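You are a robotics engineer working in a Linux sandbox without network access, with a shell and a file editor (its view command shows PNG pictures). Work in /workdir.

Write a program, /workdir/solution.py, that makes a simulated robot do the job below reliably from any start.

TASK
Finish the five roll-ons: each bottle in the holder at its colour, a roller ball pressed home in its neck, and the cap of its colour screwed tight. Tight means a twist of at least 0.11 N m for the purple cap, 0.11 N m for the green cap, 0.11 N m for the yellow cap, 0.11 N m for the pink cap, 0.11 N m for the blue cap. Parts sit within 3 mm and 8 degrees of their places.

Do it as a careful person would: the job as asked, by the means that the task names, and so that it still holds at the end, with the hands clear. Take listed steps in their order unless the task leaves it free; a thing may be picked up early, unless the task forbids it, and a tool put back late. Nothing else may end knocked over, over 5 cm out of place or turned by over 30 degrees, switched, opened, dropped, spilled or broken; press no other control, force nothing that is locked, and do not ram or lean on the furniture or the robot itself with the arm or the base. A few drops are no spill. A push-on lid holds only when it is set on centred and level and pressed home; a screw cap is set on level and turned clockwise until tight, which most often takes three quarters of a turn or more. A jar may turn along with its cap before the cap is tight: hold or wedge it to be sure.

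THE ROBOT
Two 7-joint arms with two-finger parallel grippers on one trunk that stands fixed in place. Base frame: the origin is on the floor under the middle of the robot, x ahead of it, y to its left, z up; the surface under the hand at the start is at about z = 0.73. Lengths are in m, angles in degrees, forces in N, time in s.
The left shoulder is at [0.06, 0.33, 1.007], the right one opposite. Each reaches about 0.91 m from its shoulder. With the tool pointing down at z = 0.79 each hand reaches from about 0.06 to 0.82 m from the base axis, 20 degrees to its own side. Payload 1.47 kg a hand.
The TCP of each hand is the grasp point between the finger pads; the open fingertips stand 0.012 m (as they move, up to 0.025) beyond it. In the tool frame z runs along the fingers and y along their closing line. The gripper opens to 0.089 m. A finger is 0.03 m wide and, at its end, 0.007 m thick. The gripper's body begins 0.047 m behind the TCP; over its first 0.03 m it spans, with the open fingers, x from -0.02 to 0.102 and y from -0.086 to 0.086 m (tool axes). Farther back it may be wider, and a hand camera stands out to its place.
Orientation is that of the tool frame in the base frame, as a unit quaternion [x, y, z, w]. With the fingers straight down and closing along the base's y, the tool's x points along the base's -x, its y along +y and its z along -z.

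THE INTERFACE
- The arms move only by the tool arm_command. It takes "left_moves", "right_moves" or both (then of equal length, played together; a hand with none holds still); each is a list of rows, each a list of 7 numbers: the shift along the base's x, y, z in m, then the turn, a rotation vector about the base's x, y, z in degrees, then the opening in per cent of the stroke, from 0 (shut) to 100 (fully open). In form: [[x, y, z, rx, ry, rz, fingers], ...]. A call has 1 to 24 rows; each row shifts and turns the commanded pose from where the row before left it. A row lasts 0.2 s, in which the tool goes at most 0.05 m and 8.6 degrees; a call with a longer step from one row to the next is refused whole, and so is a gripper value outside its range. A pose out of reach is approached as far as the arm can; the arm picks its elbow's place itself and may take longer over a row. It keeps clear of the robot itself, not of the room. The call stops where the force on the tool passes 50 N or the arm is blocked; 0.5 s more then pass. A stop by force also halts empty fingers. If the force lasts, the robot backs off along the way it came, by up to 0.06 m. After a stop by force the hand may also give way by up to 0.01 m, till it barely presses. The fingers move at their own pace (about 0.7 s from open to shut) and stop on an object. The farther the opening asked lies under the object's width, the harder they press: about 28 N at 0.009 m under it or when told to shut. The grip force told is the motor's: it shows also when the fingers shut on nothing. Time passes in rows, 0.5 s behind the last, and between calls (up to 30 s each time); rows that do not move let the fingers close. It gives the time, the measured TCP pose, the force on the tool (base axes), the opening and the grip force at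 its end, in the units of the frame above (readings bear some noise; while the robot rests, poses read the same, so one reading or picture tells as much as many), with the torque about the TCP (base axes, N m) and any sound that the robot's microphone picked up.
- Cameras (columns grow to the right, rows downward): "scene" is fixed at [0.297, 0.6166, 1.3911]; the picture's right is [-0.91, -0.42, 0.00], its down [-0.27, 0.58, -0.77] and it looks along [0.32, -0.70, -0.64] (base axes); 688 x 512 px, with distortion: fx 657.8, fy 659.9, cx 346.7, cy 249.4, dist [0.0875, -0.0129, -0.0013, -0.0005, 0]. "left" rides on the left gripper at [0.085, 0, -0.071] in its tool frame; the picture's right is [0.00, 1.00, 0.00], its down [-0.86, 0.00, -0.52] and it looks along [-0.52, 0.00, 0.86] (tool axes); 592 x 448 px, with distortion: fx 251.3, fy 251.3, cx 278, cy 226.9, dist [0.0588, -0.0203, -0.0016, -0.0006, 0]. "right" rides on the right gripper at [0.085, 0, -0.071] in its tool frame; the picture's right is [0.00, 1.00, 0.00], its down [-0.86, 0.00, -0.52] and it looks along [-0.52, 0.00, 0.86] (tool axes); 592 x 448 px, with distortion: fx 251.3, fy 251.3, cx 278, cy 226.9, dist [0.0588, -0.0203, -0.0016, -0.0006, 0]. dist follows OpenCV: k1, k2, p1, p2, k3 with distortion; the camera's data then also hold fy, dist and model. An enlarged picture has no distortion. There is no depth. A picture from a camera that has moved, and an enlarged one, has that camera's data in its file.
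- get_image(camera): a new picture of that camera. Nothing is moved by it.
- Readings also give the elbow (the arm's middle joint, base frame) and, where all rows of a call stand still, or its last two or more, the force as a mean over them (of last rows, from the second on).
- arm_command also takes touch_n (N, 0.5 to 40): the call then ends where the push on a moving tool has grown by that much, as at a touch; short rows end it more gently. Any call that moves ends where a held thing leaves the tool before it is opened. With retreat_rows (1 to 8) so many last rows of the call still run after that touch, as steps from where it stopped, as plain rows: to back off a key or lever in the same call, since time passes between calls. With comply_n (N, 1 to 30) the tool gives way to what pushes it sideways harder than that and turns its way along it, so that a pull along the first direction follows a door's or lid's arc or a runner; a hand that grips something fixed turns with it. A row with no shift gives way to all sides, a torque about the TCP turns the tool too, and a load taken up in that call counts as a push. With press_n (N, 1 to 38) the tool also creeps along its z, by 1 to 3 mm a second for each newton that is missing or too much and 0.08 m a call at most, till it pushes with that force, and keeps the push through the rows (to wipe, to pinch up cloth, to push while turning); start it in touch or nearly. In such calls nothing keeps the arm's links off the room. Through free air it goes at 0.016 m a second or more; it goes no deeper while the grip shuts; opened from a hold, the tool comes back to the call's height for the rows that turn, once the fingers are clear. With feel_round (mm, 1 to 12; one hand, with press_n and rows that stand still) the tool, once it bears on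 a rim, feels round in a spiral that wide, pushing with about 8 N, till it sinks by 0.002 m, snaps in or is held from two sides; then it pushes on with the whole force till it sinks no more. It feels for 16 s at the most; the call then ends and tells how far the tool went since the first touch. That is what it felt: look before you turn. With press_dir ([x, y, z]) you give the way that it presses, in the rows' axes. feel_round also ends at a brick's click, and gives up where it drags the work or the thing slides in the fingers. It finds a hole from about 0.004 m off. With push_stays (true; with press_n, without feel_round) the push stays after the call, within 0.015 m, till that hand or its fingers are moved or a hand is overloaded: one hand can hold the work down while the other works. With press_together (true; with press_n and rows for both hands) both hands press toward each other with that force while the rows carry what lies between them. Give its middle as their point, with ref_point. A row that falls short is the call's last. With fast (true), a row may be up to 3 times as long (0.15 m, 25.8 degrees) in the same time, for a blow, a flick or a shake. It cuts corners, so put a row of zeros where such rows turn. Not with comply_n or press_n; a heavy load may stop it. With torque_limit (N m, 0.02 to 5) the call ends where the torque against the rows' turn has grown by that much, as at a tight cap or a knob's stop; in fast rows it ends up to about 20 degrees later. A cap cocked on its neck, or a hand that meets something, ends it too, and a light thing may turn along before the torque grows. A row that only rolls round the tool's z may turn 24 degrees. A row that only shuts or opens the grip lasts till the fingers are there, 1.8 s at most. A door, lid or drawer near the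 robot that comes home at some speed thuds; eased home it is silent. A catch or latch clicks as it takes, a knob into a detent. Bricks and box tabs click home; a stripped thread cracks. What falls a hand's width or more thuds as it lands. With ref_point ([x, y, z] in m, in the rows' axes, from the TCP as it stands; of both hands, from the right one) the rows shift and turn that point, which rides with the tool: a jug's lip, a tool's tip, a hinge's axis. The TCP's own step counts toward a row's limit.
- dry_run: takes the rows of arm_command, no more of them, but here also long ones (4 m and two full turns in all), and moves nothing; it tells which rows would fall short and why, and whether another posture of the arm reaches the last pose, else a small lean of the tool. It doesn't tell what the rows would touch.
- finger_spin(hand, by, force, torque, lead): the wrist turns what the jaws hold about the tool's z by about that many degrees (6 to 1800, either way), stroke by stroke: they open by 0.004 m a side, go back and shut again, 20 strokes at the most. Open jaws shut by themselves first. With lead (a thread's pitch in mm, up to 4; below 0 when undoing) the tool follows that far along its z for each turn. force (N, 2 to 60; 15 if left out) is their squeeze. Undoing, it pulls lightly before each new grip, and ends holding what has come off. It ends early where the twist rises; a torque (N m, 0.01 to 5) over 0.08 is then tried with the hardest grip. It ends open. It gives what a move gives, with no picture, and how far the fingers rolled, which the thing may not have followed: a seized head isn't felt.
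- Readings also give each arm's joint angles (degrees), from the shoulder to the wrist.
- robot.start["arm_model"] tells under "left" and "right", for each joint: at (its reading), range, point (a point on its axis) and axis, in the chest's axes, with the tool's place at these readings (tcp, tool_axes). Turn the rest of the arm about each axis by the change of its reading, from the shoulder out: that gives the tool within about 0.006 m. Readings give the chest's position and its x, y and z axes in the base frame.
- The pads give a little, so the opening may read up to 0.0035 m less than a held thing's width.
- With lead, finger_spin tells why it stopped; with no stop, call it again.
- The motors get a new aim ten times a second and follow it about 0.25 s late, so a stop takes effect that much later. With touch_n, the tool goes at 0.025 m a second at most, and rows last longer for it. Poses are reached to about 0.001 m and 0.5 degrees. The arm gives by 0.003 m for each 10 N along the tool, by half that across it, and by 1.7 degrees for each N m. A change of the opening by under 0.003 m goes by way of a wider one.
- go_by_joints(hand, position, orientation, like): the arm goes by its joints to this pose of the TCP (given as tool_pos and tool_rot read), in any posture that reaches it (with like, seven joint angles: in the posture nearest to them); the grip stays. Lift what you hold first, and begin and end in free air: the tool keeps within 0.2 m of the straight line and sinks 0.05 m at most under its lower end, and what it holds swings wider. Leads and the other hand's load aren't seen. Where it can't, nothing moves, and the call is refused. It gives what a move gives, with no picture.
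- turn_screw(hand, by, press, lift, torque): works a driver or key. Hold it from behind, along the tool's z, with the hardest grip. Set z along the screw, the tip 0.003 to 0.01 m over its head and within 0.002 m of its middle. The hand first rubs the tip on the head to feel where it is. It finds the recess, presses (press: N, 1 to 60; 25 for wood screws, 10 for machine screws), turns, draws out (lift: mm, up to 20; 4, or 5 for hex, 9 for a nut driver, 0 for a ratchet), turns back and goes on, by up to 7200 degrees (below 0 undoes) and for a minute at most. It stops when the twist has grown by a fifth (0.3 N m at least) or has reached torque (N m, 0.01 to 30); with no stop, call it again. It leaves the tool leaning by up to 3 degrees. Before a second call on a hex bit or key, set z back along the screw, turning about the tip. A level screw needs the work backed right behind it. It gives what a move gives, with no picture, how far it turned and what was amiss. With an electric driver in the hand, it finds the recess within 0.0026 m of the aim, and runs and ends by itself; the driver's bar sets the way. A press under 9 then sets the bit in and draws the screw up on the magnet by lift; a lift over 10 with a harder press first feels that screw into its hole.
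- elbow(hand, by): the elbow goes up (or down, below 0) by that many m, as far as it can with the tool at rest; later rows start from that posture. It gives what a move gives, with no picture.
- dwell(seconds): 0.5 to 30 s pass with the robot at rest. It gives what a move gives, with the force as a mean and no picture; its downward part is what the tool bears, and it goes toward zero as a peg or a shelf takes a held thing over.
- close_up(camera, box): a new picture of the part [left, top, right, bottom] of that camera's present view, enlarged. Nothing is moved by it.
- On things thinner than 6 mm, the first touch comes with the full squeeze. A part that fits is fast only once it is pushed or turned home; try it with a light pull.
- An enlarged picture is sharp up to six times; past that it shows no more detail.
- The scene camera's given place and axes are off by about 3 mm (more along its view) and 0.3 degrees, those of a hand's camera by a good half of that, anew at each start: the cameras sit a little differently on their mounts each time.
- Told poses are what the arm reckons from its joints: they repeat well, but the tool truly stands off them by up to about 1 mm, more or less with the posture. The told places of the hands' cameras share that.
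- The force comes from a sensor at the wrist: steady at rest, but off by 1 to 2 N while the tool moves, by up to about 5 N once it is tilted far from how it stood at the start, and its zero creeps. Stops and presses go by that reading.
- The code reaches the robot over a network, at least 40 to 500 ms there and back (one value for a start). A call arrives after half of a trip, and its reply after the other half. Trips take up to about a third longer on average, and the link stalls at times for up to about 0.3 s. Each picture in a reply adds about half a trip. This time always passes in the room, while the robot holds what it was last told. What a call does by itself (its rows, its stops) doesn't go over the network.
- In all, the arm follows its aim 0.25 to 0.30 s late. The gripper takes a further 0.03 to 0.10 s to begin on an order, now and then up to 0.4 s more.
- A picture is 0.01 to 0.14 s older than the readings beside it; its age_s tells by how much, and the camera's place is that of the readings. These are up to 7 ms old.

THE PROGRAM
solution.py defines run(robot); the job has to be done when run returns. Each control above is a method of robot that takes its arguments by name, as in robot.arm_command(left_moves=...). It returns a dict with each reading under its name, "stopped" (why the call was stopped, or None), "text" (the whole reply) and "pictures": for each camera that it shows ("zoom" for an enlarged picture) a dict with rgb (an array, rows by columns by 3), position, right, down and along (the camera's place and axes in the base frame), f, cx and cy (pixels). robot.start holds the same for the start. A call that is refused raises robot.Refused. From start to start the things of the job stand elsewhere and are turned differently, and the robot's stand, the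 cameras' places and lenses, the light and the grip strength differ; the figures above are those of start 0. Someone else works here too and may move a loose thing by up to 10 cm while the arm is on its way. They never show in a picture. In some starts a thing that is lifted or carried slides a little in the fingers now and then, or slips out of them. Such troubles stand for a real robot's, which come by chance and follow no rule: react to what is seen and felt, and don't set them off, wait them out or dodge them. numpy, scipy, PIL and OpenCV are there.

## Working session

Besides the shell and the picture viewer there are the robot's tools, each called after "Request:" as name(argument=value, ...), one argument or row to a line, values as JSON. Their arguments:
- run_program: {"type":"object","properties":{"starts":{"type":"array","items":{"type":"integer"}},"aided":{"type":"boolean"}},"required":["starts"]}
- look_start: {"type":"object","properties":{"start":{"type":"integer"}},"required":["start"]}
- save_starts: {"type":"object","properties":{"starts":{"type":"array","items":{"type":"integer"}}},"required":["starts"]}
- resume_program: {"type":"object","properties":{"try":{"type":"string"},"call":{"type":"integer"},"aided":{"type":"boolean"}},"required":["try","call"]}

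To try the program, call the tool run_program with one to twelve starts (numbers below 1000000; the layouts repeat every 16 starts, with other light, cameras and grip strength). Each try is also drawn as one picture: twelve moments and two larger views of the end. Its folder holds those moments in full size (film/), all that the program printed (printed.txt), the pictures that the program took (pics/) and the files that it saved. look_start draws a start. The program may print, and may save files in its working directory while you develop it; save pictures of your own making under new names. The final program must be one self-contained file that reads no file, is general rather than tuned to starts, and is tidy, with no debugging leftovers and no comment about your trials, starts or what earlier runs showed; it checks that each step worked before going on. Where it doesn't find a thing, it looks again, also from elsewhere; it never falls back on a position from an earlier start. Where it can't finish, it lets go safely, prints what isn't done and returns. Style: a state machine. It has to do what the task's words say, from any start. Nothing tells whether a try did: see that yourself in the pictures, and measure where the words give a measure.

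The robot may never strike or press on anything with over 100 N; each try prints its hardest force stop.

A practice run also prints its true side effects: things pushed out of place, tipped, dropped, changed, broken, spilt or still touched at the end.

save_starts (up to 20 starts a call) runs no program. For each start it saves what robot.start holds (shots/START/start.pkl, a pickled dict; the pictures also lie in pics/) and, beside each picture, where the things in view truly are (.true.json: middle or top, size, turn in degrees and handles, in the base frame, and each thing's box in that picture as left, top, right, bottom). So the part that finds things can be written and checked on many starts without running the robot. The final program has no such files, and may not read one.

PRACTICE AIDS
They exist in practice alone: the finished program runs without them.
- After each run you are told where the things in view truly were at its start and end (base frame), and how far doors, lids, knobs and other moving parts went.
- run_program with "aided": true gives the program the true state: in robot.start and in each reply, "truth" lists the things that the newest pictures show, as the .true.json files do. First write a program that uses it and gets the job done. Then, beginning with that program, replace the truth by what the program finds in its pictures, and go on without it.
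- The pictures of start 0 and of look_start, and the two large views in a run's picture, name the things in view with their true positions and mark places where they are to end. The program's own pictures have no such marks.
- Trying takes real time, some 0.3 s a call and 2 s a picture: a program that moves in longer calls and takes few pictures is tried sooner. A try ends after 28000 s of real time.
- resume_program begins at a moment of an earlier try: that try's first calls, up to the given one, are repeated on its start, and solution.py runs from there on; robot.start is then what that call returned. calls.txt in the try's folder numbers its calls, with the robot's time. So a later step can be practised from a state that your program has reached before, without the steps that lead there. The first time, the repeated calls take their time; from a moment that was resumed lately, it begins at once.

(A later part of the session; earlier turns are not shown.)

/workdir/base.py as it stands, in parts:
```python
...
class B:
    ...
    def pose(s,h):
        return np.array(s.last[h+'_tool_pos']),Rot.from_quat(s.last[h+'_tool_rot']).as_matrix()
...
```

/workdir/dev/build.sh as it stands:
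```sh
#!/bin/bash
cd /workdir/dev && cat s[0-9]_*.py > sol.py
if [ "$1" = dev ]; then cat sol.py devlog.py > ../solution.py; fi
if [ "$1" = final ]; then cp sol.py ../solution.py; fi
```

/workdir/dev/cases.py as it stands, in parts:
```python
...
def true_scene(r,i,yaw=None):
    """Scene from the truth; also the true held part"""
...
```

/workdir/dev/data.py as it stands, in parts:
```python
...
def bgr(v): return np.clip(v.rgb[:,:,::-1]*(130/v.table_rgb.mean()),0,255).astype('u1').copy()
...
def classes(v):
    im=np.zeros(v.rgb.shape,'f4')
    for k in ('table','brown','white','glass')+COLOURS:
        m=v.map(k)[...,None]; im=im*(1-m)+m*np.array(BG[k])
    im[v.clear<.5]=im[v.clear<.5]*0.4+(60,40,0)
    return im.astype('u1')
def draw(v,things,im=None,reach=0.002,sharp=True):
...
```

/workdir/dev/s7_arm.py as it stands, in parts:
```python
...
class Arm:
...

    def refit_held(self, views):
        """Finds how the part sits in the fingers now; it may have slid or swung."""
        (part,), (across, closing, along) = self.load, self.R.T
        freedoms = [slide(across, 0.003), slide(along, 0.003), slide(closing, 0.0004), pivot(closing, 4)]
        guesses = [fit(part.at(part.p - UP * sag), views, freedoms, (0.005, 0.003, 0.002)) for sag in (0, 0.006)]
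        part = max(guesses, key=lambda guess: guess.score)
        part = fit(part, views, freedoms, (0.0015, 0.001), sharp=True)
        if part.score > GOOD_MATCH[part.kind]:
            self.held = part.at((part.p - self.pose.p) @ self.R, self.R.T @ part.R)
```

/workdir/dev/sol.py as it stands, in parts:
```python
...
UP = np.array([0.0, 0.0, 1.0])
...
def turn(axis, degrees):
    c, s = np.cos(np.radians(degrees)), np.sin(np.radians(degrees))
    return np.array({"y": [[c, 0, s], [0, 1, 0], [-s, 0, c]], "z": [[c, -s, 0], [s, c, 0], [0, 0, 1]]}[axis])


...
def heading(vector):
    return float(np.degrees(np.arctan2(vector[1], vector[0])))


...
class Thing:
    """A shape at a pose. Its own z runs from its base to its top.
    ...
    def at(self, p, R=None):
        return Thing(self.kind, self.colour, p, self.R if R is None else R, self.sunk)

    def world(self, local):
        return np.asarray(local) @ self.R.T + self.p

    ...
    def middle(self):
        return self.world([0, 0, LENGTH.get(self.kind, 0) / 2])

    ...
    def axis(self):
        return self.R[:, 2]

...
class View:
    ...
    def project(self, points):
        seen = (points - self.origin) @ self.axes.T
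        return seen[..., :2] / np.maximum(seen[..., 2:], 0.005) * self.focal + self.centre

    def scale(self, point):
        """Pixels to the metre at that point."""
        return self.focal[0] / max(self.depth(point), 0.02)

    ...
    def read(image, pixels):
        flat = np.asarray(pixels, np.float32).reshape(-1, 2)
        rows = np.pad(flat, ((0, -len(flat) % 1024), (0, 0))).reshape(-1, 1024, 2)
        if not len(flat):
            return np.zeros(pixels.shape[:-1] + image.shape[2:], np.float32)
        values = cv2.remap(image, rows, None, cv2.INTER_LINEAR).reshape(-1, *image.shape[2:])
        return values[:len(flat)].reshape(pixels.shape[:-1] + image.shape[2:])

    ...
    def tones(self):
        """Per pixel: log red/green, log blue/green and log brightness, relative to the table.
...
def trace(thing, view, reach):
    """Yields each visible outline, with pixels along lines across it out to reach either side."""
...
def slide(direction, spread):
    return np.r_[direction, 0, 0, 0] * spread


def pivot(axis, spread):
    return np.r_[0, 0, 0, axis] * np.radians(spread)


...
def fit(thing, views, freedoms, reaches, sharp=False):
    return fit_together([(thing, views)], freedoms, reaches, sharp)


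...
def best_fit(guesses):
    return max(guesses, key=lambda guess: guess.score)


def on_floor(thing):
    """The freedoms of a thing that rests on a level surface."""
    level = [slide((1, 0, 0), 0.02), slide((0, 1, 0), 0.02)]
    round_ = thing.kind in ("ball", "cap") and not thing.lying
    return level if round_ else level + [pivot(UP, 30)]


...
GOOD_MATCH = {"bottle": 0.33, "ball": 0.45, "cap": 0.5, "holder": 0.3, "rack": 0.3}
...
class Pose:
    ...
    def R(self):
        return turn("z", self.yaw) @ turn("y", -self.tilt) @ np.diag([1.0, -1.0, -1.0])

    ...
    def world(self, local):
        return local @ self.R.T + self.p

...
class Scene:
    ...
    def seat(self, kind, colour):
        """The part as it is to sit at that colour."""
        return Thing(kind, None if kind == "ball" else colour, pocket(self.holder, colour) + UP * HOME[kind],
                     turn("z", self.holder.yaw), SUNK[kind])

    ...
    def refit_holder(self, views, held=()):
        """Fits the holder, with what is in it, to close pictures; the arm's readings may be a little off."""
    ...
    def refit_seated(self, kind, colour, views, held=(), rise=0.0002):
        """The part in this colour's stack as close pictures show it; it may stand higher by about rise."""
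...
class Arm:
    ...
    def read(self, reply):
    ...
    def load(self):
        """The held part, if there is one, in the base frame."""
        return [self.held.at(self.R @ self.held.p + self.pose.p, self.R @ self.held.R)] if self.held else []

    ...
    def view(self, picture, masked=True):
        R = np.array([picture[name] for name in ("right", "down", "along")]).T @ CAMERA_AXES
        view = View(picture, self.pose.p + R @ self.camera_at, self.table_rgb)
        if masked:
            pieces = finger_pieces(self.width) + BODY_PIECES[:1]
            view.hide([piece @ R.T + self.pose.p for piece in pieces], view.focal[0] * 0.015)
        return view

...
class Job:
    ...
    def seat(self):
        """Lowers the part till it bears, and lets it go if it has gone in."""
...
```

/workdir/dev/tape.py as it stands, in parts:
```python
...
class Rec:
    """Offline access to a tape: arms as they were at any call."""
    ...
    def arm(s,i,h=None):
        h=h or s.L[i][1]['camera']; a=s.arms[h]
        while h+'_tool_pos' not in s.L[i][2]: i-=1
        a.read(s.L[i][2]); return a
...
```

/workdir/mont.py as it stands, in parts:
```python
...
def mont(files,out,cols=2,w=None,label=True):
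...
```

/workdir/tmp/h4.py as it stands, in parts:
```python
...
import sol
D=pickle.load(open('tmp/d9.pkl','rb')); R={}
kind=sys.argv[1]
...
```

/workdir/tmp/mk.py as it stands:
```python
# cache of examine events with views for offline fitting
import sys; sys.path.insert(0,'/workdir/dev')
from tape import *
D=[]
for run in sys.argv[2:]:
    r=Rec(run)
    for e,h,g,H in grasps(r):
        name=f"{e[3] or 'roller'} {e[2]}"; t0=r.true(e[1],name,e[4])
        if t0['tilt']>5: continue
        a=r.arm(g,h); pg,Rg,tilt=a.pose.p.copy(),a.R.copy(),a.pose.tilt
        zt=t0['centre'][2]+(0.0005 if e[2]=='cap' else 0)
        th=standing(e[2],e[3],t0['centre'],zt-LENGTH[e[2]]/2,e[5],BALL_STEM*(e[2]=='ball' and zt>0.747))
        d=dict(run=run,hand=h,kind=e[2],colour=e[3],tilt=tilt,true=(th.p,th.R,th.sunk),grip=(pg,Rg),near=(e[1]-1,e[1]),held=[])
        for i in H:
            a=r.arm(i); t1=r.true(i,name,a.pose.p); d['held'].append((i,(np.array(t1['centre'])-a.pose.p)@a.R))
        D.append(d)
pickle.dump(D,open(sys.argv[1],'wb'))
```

```bash
cd /workdir; grep -n "seated roller\|!!" runs/009_start6/dev.txt | cut -c1-200 | head -40; grep -n "seated roller\|!!" runs/009_start0/dev.txt | cut -c1-200 | head -30
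```

```text
51:[  75  114.5]   !! Trouble the purple bottle does not go in
97:[ 136  212.7]   !! Trouble the purple bottle does not go in
143:[ 197  313.0]   !! Trouble the purple bottle does not go in
257:[ 356  539.3]   !! Trouble the pink bottle does not go in
285:[ 396  608.8]   !! Trouble the right arm does not get to its place
321:[ 446  697.5]   !! Trouble the pink bottle does not go in
365:[ 508  797.7]   !! Trouble the pink bottle does not go in
421:[ 585  920.4]     seated roller ball [0.5643 0.0227 0.8183] yaw 60 tilt 0.0 score 0.88 | err [ 0.3 -0.3  0.3] true yaw -74 tilt 0 off [-0.  -0.5  0.4]
438:[ 609  959.6]     seated roller ball [ 0.5346 -0.0273  0.8171] yaw 60 tilt 0.0 score 0.40 | err [-1.4 -0.3 -0.9] true yaw -19 tilt 1 off [ 0.3 -0.1 -1. ]
439:[ 609  959.6]   !! Trouble the roller ball is not in its seat
476:[ 659 1035.9]     seated roller ball [0.6215 0.1238 0.8184] yaw 60 tilt 0.0 score 0.72 | err [ 0.5 -0.2  0.4] true yaw -153 tilt 2 off [ 0.  -0.1  0.7]
495:[ 683 1074.6]   !! Trouble the roller ball does not go in
532:[ 734 1158.7]   !! Trouble the roller ball does not go in
569:[ 784 1237.2]   !! Trouble the roller ball does not go in
597:[ 826 1312.3]     seated roller ball [0.5637 0.0224 0.818 ] yaw 60 tilt 0.0 score 0.66 | err [-0.3 -0.6  0. ] true yaw -74 tilt 0 off [ 0.2 -0.5  0. ]
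635:[ 870 1424.9]     seated roller ball [0.6213 0.124  0.8176] yaw 60 tilt 0.0 score 0.81 | err [ 0.3  0.  -0.4] true yaw -153 tilt 2 off [-0.1  0.1  0. ]
638:[ 874 1428.2]     seated roller ball [0.6213 0.124  0.8177] yaw 60 tilt 0.0 score 0.72 | err [ 0.3  0.  -0.3] true yaw -153 tilt 2 off [-0.2  0.1  0. ]
146:[ 219  351.7]     seated roller ball [0.6258 0.0074 0.8172] yaw -84 tilt 0.0 score 0.68 | err [-0.2  0.4 -0.8] true yaw -85 tilt 0 off [ 0.4 -0.5 -0.3]
163:[ 242  387.8]     seated roller ball [ 0.632  -0.0506  0.8162] yaw -83 tilt 0.0 score 0.72 | err [-1.   0.4 -2.8] true yaw 110 tilt 4 off [ 0.4 -0.8 -1.1]
183:[ 271  435.9]     seated roller ball [0.6197 0.0641 0.8171] yaw -84 tilt 0.0 score 0.76 | err [-0.3 -0.9 -0.9] true yaw 109 tilt 0 off [ 0.3  0.1 -0.7]
200:[ 295  481.0]     seated roller ball [0.6148 0.1227 0.819 ] yaw -86 tilt 0.0 score 0.77 | err [ 0.8 -0.3  1. ] true yaw -74 tilt 1 off [0.1 0.8 1. ]
273:[ 412  697.7]     seated roller ball [ 0.6326 -0.1097  0.8094] yaw -84 tilt 0.0 score 0.56 | err [ -8.4  -2.7 -14.6] true yaw 168 tilt 12 off [ 0.5 -0.6 -8.1]
274:[ 412  697.7]   !! Trouble the roller ball is not in its seat
287:[ 436  740.8]   !! Trouble there is no way to take the roller ball
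297:[ 454  771.8]   !! Trouble there is no way to take the roller ball
310:[ 478  815.3]   !! Trouble the roller ball is not where it was
320:[ 496  844.5]   !! Trouble there is no way to take the roller ball
333:[ 519  884.4]   !! Trouble the roller ball is not where it was
351:[ 552  941.1]     seated roller ball [ 0.6331 -0.0515  0.8178] yaw -84 tilt 0.0 score 0.70 | err [ 0.1 -0.5 -1.2] true yaw 110 tilt 3 off [ 1.2 -0.5 -0.1]
354:[ 556  944.9]     seated roller ball [ 0.6332 -0.0513  0.8178] yaw -84 tilt 0.0 score 0.71 | err [ 0.2 -0.3 -1.2] true yaw 110 tilt 3 off [ 1.2 -0.4 -0.1]
377:[ 587 1047.2]     seated roller ball [0.6263 0.0069 0.8173] yaw -84 tilt 0.0 score 0.75 | err [ 0.3 -0.1 -0.7] true yaw -85 tilt 0 off [ 0.4  0.1 -0. ]
384:[ 594 1057.8]     seated roller ball [0.6263 0.0067 0.8172] yaw -84 tilt 0.0 score 0.75 | err [ 0.3 -0.3 -0.8] true yaw -85 tilt 0 off [ 0.5  0.2 -0. ]
385:[ 597 1062.0]   !! Trouble the right arm does not get to its place
387:[ 600 1065.6]   !! Trouble the right arm does not get to its place
389:[ 603 1068.8]   !! Trouble the right arm does not get to its place
391:[ 606 1071.9]   !! Trouble the right arm does not get to its place
393:[ 609 1075.1]   !! Trouble the right arm does not get to its place
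395:[ 612 1078.3]   !! Trouble the right arm does not get to its place
397:[ 615 1081.5]   !! Trouble the right arm does not get to its place
399:[ 618 1084.7]   !! Trouble the right arm does not get to its place
401:[ 621 1087.8]   !! Trouble the right arm does not get to its place
403:[ 624 1091.0]   !! Trouble the right arm does not get to its place
405:[ 627 1094.2]   !! Trouble the right arm does not get to its place
407:[ 630 1097.3]   !! Trouble the right arm does not get to its place
409:[ 633 1100.5]   !! Trouble the right arm does not get to its place
411:[ 636 1103.6]   !! Trouble the right arm does not get to its place
413:[ 639 1106.8]   !! Trouble the right arm does not get to its place
```

```bash
cd /workdir; cat > tmp/a5.py <<'E'
import sys; sys.path.insert(0,'/workdir/dev')
from cases import *
ims=[]
for run,i,col in (('009_start6',609,'purple'),('009_start6',585,'yellow'),('009_start0',242,'pink'),('009_start0',412,'blue')):
    r=Rec(run); y0=float(re.search(r'holder .*? yaw (\S+)',' '.join(r.log[:6]))[1])
    col=[l for l in r.log if 'CHECK' in l and int(l[1:5])<i][-1].split()[-2]
    sc,held=true_scene(r,i,y0); V=[r.view(i-1),r.view(i)]; sc.filled[col]=2; sc.refit_holder(V)
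    th=sc.refit_seated('ball',col,V,rise=0.005); print(col,th.score,th.p-sc.seat('ball',col).p)
    ims+=[draw(V[1],[th]),classes(V[1])]
mont([cv2.resize(i,(480,363)) for i in ims],'tmp/a.png',4)
E
python3 tmp/a5.py
```

```text
green 0.39905366 [ 0.0004 -0.0002 -0.0003]
yellow 0.8859237 [ 0.0003 -0.0002  0.0006]
pink 0.7110669 [ 0.0008 -0.0007  0.0002]
blue 0.79319304 [0.0008 0.0002 0.0028]
```

View /workdir/tmp/a.png

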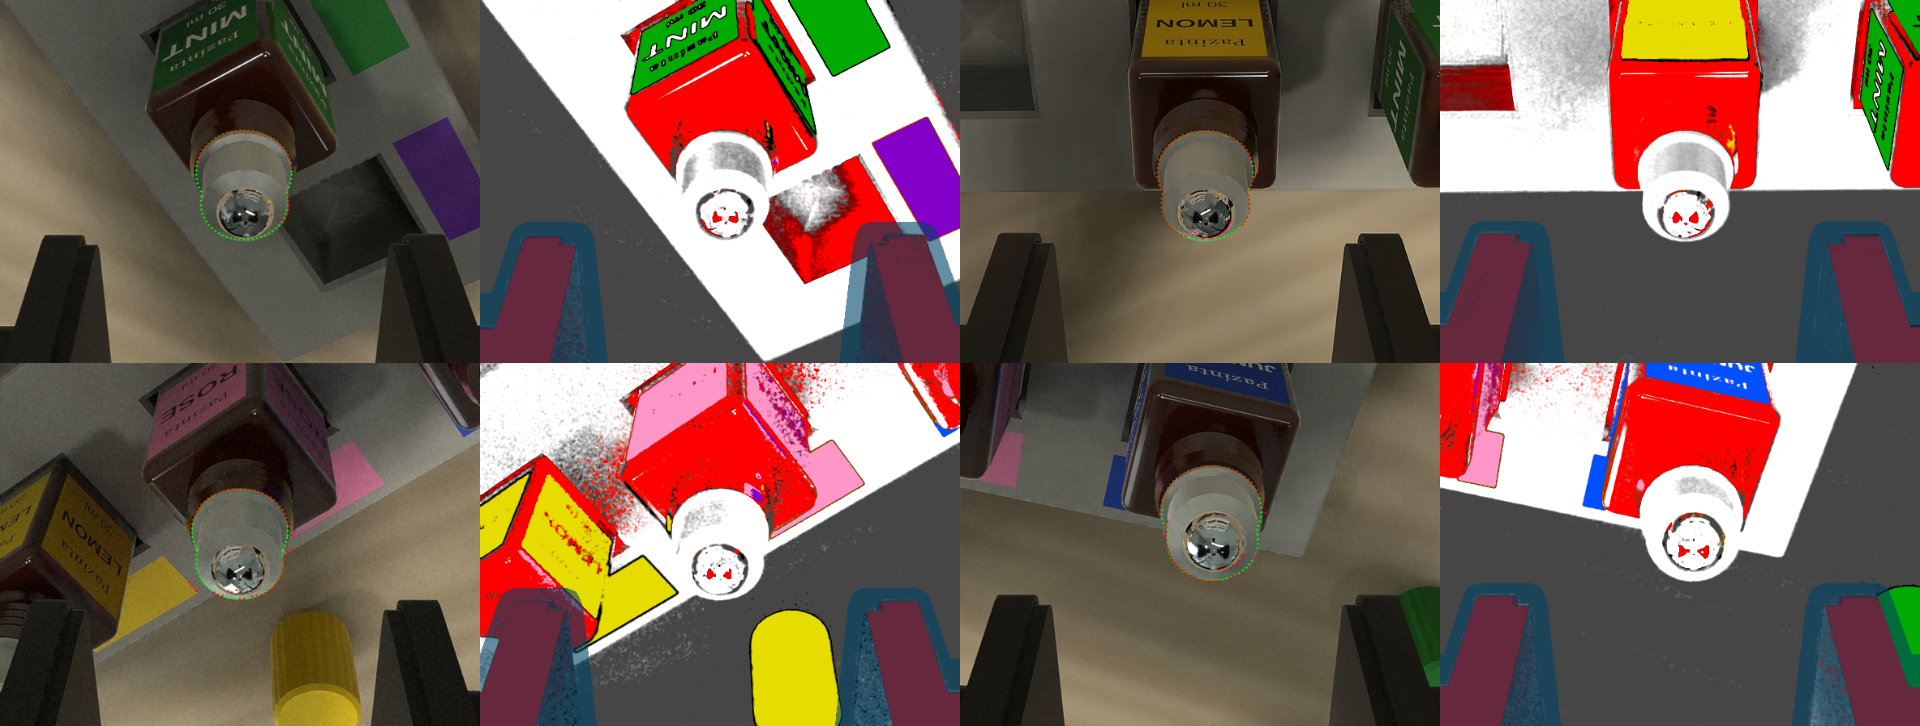

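```bash
cd /workdir; python3 tmp/mk.py tmp/d9.pkl 009_start2 009_start0 009_start6; cat > tmp/a6.py <<'E'
import sys; sys.path.insert(0,'/workdir/dev')
from tape import *
D=pickle.load(open('tmp/d9.pkl','rb')); R={}; ims=[]
for d in D:
    if d['kind']!='ball': continue
    r=R.get(d['run']) or R.setdefault(d['run'],Rec(d['run']))
    th=Thing(d['kind'],d['colour'],*d['true']); pg,Rg=d['grip']; h=th.at((th.p-pg)@Rg,Rg.T@th.R); h.sunk=0; h.p[1]-=h.middle[1]
    for i,p1 in d['held'][:1]+d['held'][1:][-1:]:
        v=r.view(i); a=r.arm(i); a.held=h; part=a.load[0]; c=v.project(part.middle); s=v.scale(part.middle)
        im=np.clip(bgr(v).astype('f4')/255,0,1)**0.6*255; im=im.astype('u1')
        for name,pts,nor,step,lines in trace(part,v,0.002):
            for l in lines: cv2.circle(im,tuple((l[10]*8).round().astype(int)),6,(0,255,0),-1,cv2.LINE_AA,3)
        k=260/(0.034*s); M=np.array([[k,0,90-k*c[0]],[0,k,130-k*c[1]]]); im=cv2.warpAffine(im,M,(180,260))
        cv2.putText(im,f"{d['run'][9:]} {i} t{d['tilt']:.0f} {((p1-h.middle)*1e3).round(0)[[0,2]]}",(2,12),0,.4,(0,255,255),1); ims.append(im)
mont(ims[:30],'tmp/a.png',10)
E
python3 tmp/a6.py
```

```text
(no output)
```

View /workdir/tmp/a.png

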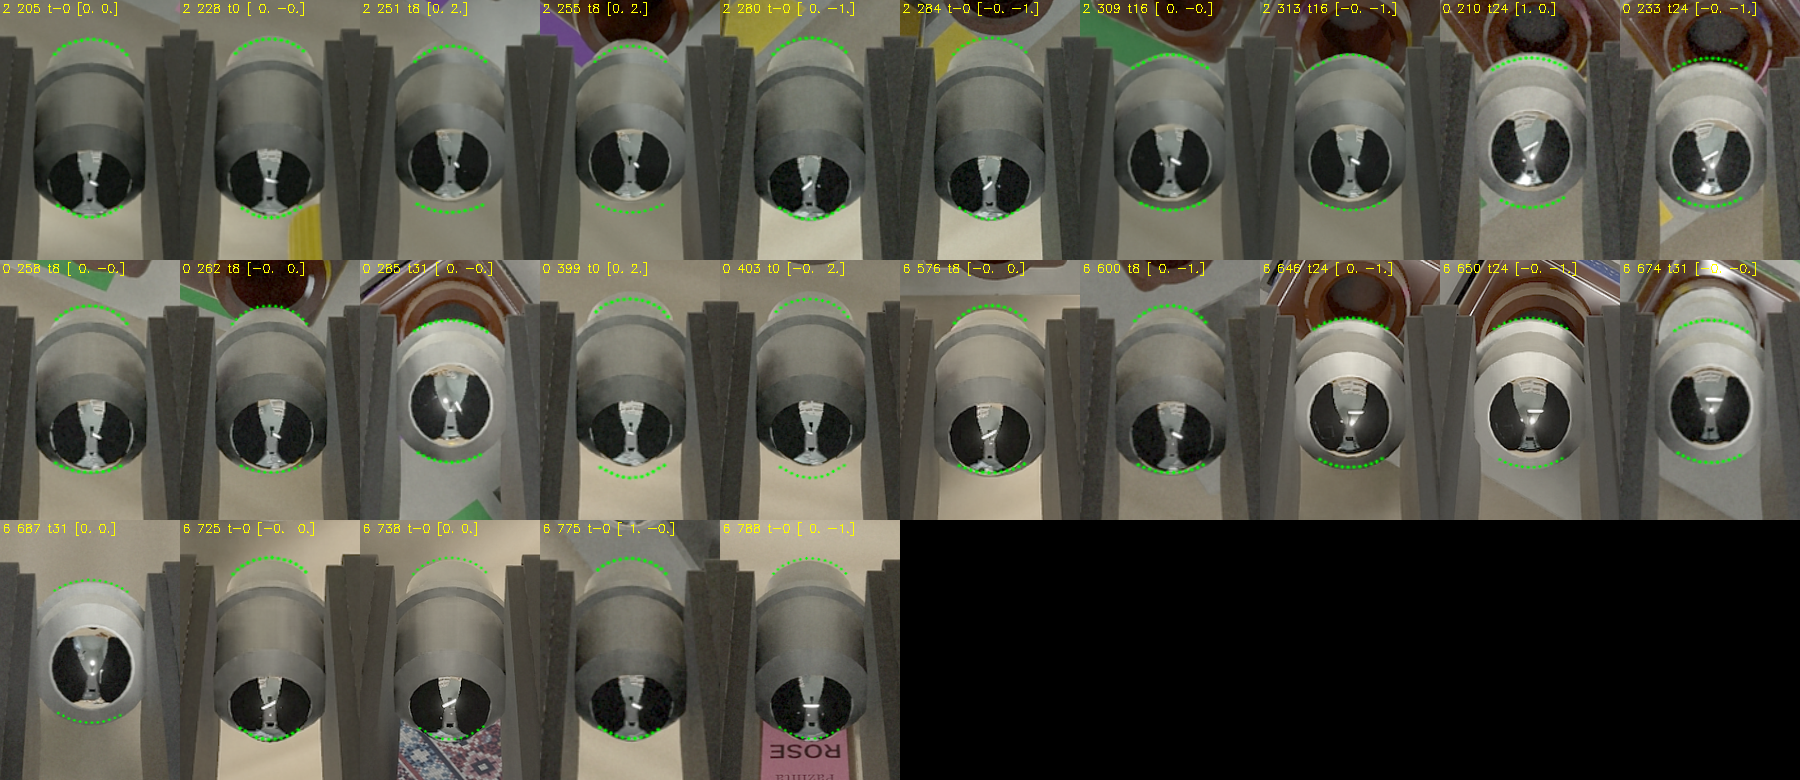

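```bash
cd /workdir; cat > tmp/a7.py <<'E'
import sys; sys.path.insert(0,'/workdir/dev')
from tape import *
D=pickle.load(open('tmp/d9.pkl','rb')); R={}
for d in D:
    if d['kind']!='ball': continue
    r=R.get(d['run']) or R.setdefault(d['run'],Rec(d['run']))
    th=Thing(d['kind'],d['colour'],*d['true']); pg,Rg=d['grip']; h=th.at((th.p-pg)@Rg,Rg.T@th.R); h.sunk=0; h.p[1]-=h.middle[1]
    i,p1=d['held'][0]; v=r.view(i); a=r.arm(i); a.held=h; part=a.load[0]
    c=part.world((0,0,0.0225)); xs=np.array([0,2,3,4,4.5,5,5.5,6,6.5])*1e-3
    P=c+xs[:,None]*v.axes[0]; Q=c-xs[:,None]*v.axes[0]
    print(d['run'][9:],i,round(d['tilt']),((v.read(v.tones[2],v.project(P))+v.read(v.tones[2],v.project(Q)))/2).round(1))
E
python3 tmp/a7.py
```

```text
2 205 0 [ 0.3 -2.9 -2.9 -2.9 -2.9 -1.7 -2.6 -2.8 -2.7]
2 228 0 [-0.  -2.9 -2.9 -2.9 -2.6 -1.2 -2.2 -2.5 -2.1]
2 251 8 [-0.6 -2.9 -2.9 -2.9 -1.4 -1.6 -1.9 -2.  -1.7]
2 280 0 [ 0.4 -2.7 -3.  -2.8 -2.8 -1.1 -1.7 -1.9 -2. ]
2 309 16 [-0.8 -2.6 -2.7 -2.8 -2.4 -0.9 -1.6 -1.6 -1.8]
0 210 24 [ 0.3 -1.9 -2.3 -2.4 -2.  -0.3 -0.9 -1.  -1.2]
0 233 24 [ 0.2 -2.  -2.2 -2.2 -1.4 -0.6 -0.8 -1.1 -1.3]
0 258 8 [-0.4 -2.5 -2.5 -2.5 -2.5 -0.7 -2.4 -2.5 -2.5]
0 285 31 [-0.6 -1.6 -1.9 -2.2 -1.9 -0.1 -0.5 -0.6 -0.7]
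0 399 0 [-0.3 -2.4 -2.5 -2.5 -1.6 -1.7 -1.6 -1.  -0.9]
6 576 8 [ 0.4 -2.3 -2.5 -2.7 -2.8 -0.9 -1.2 -1.3 -1.5]
6 600 8 [-0.4 -2.6 -2.7 -2.7 -2.5 -1.1 -1.7 -1.8 -1.8]
6 646 24 [-0.5 -1.8 -2.1 -2.3 -2.2 -0.2 -0.6 -0.6 -0.8]
6 674 31 [-0.4 -2.  -2.6 -2.6 -2.2 -0.4 -0.7 -0.9 -1.1]
6 725 0 [ 0.4 -2.4 -2.7 -2.8 -2.8 -1.1 -1.3 -1.5 -1.6]
6 775 0 [-0.5 -2.8 -2.9 -3.  -2.9 -1.4 -2.2 -2.4 -2.5]
```

```bash
cd /workdir; python3 - <<'E'
p='/workdir/dev/s7_arm.py'; s=open(p).read()
s=s[:s.index('    def refit_held')]+'''    def refit_held(self, views):
        """Finds how the part sits in the fingers now; it may have slid down, or even swung."""
        (part,), closing = self.load, self.R[:, 1]
        if part.kind == "ball":  # too little of it shows between the fingers
            return

        def fitted(spread, swing):
            freedoms = [slide(UP, 0.004), slide(np.cross(closing, UP), spread), slide(closing, 0.0002),
                        pivot(closing, swing)]
            rough = best_fit(fit(part.at(part.p - UP * sag), views, freedoms, (0.005, 0.003, 0.002))
                             for sag in (0, 0.006))
            return fit(rough, views, freedoms, (0.0015, 0.001), sharp=True)

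        slid, swung = fitted(0.0002, 0.5), fitted(0.003, 10)
        part = swung if swung.score > slid.score + 0.06 else slid
        if part.score > GOOD_MATCH[part.kind]:
            self.held = part.at((part.p - self.pose.p) @ self.R, self.R.T @ part.R)
        return slid, swung
'''
open(p,'w').write(s)
E
dev/build.sh; cat > tmp/a8.py <<'E'
import sys; sys.path.insert(0,'/workdir/dev')
from tape import *
D=pickle.load(open('tmp/d9.pkl','rb')); R={}
for d in D:
    if d['kind']=='ball': continue
    r=R.get(d['run']) or R.setdefault(d['run'],Rec(d['run']))
    th=Thing(d['kind'],d['colour'],*d['true']); V=[r.view(j) for j in d['near']]; th=fit(th,V,on_floor(th),(0.003,0.0015,0.001),True)
    pg,Rg=d['grip']; h=th.at((th.p-pg)@Rg,Rg.T@th.R); h.sunk=0; h.p[1]-=h.middle[1]
    for i,p1 in d['held'][:1]+d['held'][2:][-1:]:
        V=[r.view(i-1),r.view(i)]; a=r.arm(i); a.held=h; p0=a.load[0]; A,B=a.refit_held(V)
        f=lambda t:f"{(((t.p-p0.p)@turn('z',a.pose.yaw))*1e3).round(1)} {heading((t.axis[2],t.axis@turn('z',a.pose.yaw)[:,0]))-heading((p0.axis[2],p0.axis@turn('z',a.pose.yaw)[:,0])):5.1f} {t.score:.2f}"
        print(d['run'][9:],i,d['kind'],round(d['tilt']),'true',(((p1-h.middle)@a.R.T@turn('z',a.pose.yaw))*1e3).round(1),'| slid',f(A),'| swung',f(B))
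E
python3 tmp/a8.py
```

```text
2 41 bottle 0 true [-1.3  0.5 -3.8] | slid [-0.2  0.1 -3.2]   0.0 0.67 | swung [-0.6  0.1 -3.9]  -0.3 0.68
2 68 bottle 0 true [-0.8  1.1  0.2] | slid [-0.1  0.   0.5]  -0.1 0.63 | swung [-0.4  0.1 -0.1]  -0.3 0.64
2 96 bottle 0 true [-0.1  0.2 -0.5] | slid [-0.3  0.1 -0.5]   0.3 0.73 | swung [-0.3  0.1 -0.5]   0.4 0.73
2 123 bottle 0 true [-0.1  0.2  0.7] | slid [-0.3 -0.  -0.2]   0.2 0.88 | swung [-0.4 -0.  -0.4]   0.2 0.88
2 178 bottle 8 true [-0.4  0.4  0.2] | slid [-0.4 -0.   0.5]   0.3 0.86 | swung [-0.6  0.  -0. ]   0.0 0.86
2 336 cap 0 true [-0.9  0.5  0.5] | slid [-0.1  0.   0.2]   0.2 1.00 | swung [-0.5  0.  -0.9]  -2.4 0.98
2 367 cap 0 true [-0.8  0.5  0.3] | slid [-0.1  0.1 -0.2]   0.2 0.90 | swung [-0.1  0.1  0.1]   1.3 0.91
0 41 bottle 0 true [0.4 1.1 0.1] | slid [-0.  -0.  -0.4]  -0.0 0.77 | swung [-0.1 -0.  -0.5]  -0.1 0.77
0 69 bottle 0 true [ 0.2 -0.8 -0.3] | slid [ 0.  -0.1 -0.4]  -0.0 0.64 | swung [ 0.1 -0.1 -0.2]   0.1 0.64
0 84 bottle 0 true [-0.2  0.5  0.5] | slid [-0.2 -0.1 -0.4]   0.2 0.75 | swung [-0.2 -0.1 -0.4]   0.2 0.75
0 107 bottle 0 true [-0.5  0.2 -0.1] | slid [-0.  -0.  -0.1]  -0.0 0.90 | swung [-0.  -0.  -0.2]  -0.0 0.90
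0 134 bottle 16 true [-0.6  0.1  0.2] | slid [-0.  -0.1  0.2]  -0.0 0.48 | swung [ 0.1 -0.1  0.2]  -0.1 0.47
0 157 bottle 16 true [-0.7  0.4 -0. ] | slid [-0.1 -0.   0.2]   0.1 0.39 | swung [-0.1 -0.   0.1]   0.1 0.40
0 183 bottle 16 true [-0.9  0.1  0.5] | slid [-0.3  0.   0.3]   0.1 0.53 | swung [-0.3  0.   0.1]   0.0 0.54
0 552 cap 0 true [ 0.4  0.7 -0.3] | slid [ 0.   0.  -0.4]  -0.1 0.98 | swung [ 0.3  0.  -0.1]   0.1 0.98
0 587 cap 0 true [ 0.2  1.  -0.3] | slid [ 0.1  0.  -0.4]  -0.1 1.00 | swung [ 0.2  0.  -0.8]  -2.0 1.00
6 45 bottle 0 true [-0.7 -0.4 -0.5] | slid [-0.1  0.   0.3]   0.2 0.61 | swung [-1.1 -0.  -1.8]  -0.6 0.64
6 79 bottle 0 true [-0.4  0.1  0.5] | slid [-0.  -0.   0.3]   0.0 0.53 | swung [-0.1  0.   0.1]  -0.1 0.53
6 117 bottle 0 true [-0.5  0.4  0.1] | slid [-0.1  0.1  0.1]   0.1 0.64 | swung [-0.9  0.1 -1.6]  -0.5 0.65
6 140 bottle 0 true [-0.2 -0.   0. ] | slid [-0.   0.1  0.2]   0.0 0.52 | swung [0.  0.1 0.2]   0.0 0.52
6 178 bottle 0 true [-0.1  0.3 -0.5] | slid [-0.1 -0.   0. ]   0.0 0.60 | swung [-0.6 -0.1 -1.2]  -0.5 0.62
6 201 bottle 0 true [-0.8  0.4 -0.4] | slid [0.  0.1 0.1]  -0.0 0.55 | swung [0.1 0.1 0.2]  -0.0 0.55
6 239 bottle 0 true [-0.3 -0.5 -0. ] | slid [-0.1  0.1  0.2]   0.1 0.69 | swung [-0.4  0.1 -0.3]  -0.1 0.70
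6 254 bottle 0 true [-0.3  0.5  0.3] | slid [-0.   0.1  0.1]  -0.1 0.76 | swung [-0.2  0.1 -0.2]  -0.3 0.77
6 277 bottle 0 true [-0.   0.   0.1] | slid [-0.   0.1 -0.1]  -0.1 0.87 | swung [-0.   0.1 -0.1]  -0.2 0.87
6 303 bottle 0 true [-0.8 -0.2  0.2] | slid [ 0.1  0.  -0.1]  -0.2 0.81 | swung [ 0.1  0.1 -0.2]  -0.3 0.81
6 326 bottle 0 true [-1.   0.2 -0.6] | slid [ 0.2 -0.  -0.2]  -0.3 0.92 | swung [ 0.3 -0.   0.1]  -0.2 0.91
6 360 bottle 0 true [ 0.  -0.5 -0.1] | slid [-0.1 -0.  -0. ]   0.1 0.80 | swung [-0.2 -0.1 -0.1]   0.1 0.80
6 400 bottle 0 true [ 0.   0.5 -0.2] | slid [-0.1  0.2  0.6]   0.1 0.69 | swung [-0.1  0.2  0.5]   0.1 0.69
6 438 bottle 0 true [0.3 0.1 0.7] | slid [-0.   0.   0.4]  -0.0 0.96 | swung [-0.1  0.   0.4]  -0.1 0.96
6 450 bottle 0 true [-0.1 -0.4  0.5] | slid [-0.3  0.1  0.6]   0.3 0.74 | swung [-0.4  0.1  0.5]   0.2 0.74
6 488 bottle 0 true [ 0.2 -0.8  0.2] | slid [-0.   0.1 -0.1]  -0.0 0.96 | swung [-0.   0.1 -0. ]   0.0 0.96
6 512 bottle 0 true [ 0.4 -0.4  0.1] | slid [-0.2  0.2  0.1]   0.2 0.76 | swung [-0.2  0.2  0. ]   0.2 0.75
6 549 bottle 16 true [-0.5  0.1 -0.3] | slid [-0.2  0.   0.2]   0.2 0.52 | swung [-0.3  0.   0.1]   0.2 0.52
6 826 cap 0 true [0.3 0.9 0.5] | slid [ 0.1  0.  -0.1]  -0.2 1.00 | swung [0.5 0.  0.1]  -1.1 1.00
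6 870 cap 8 true [-0.3 -0.3  0.5] | slid [ 0.1  0.  -0.2]  -0.2 0.83 | swung [ 0.3  0.  -0. ]  -0.4 0.83
```

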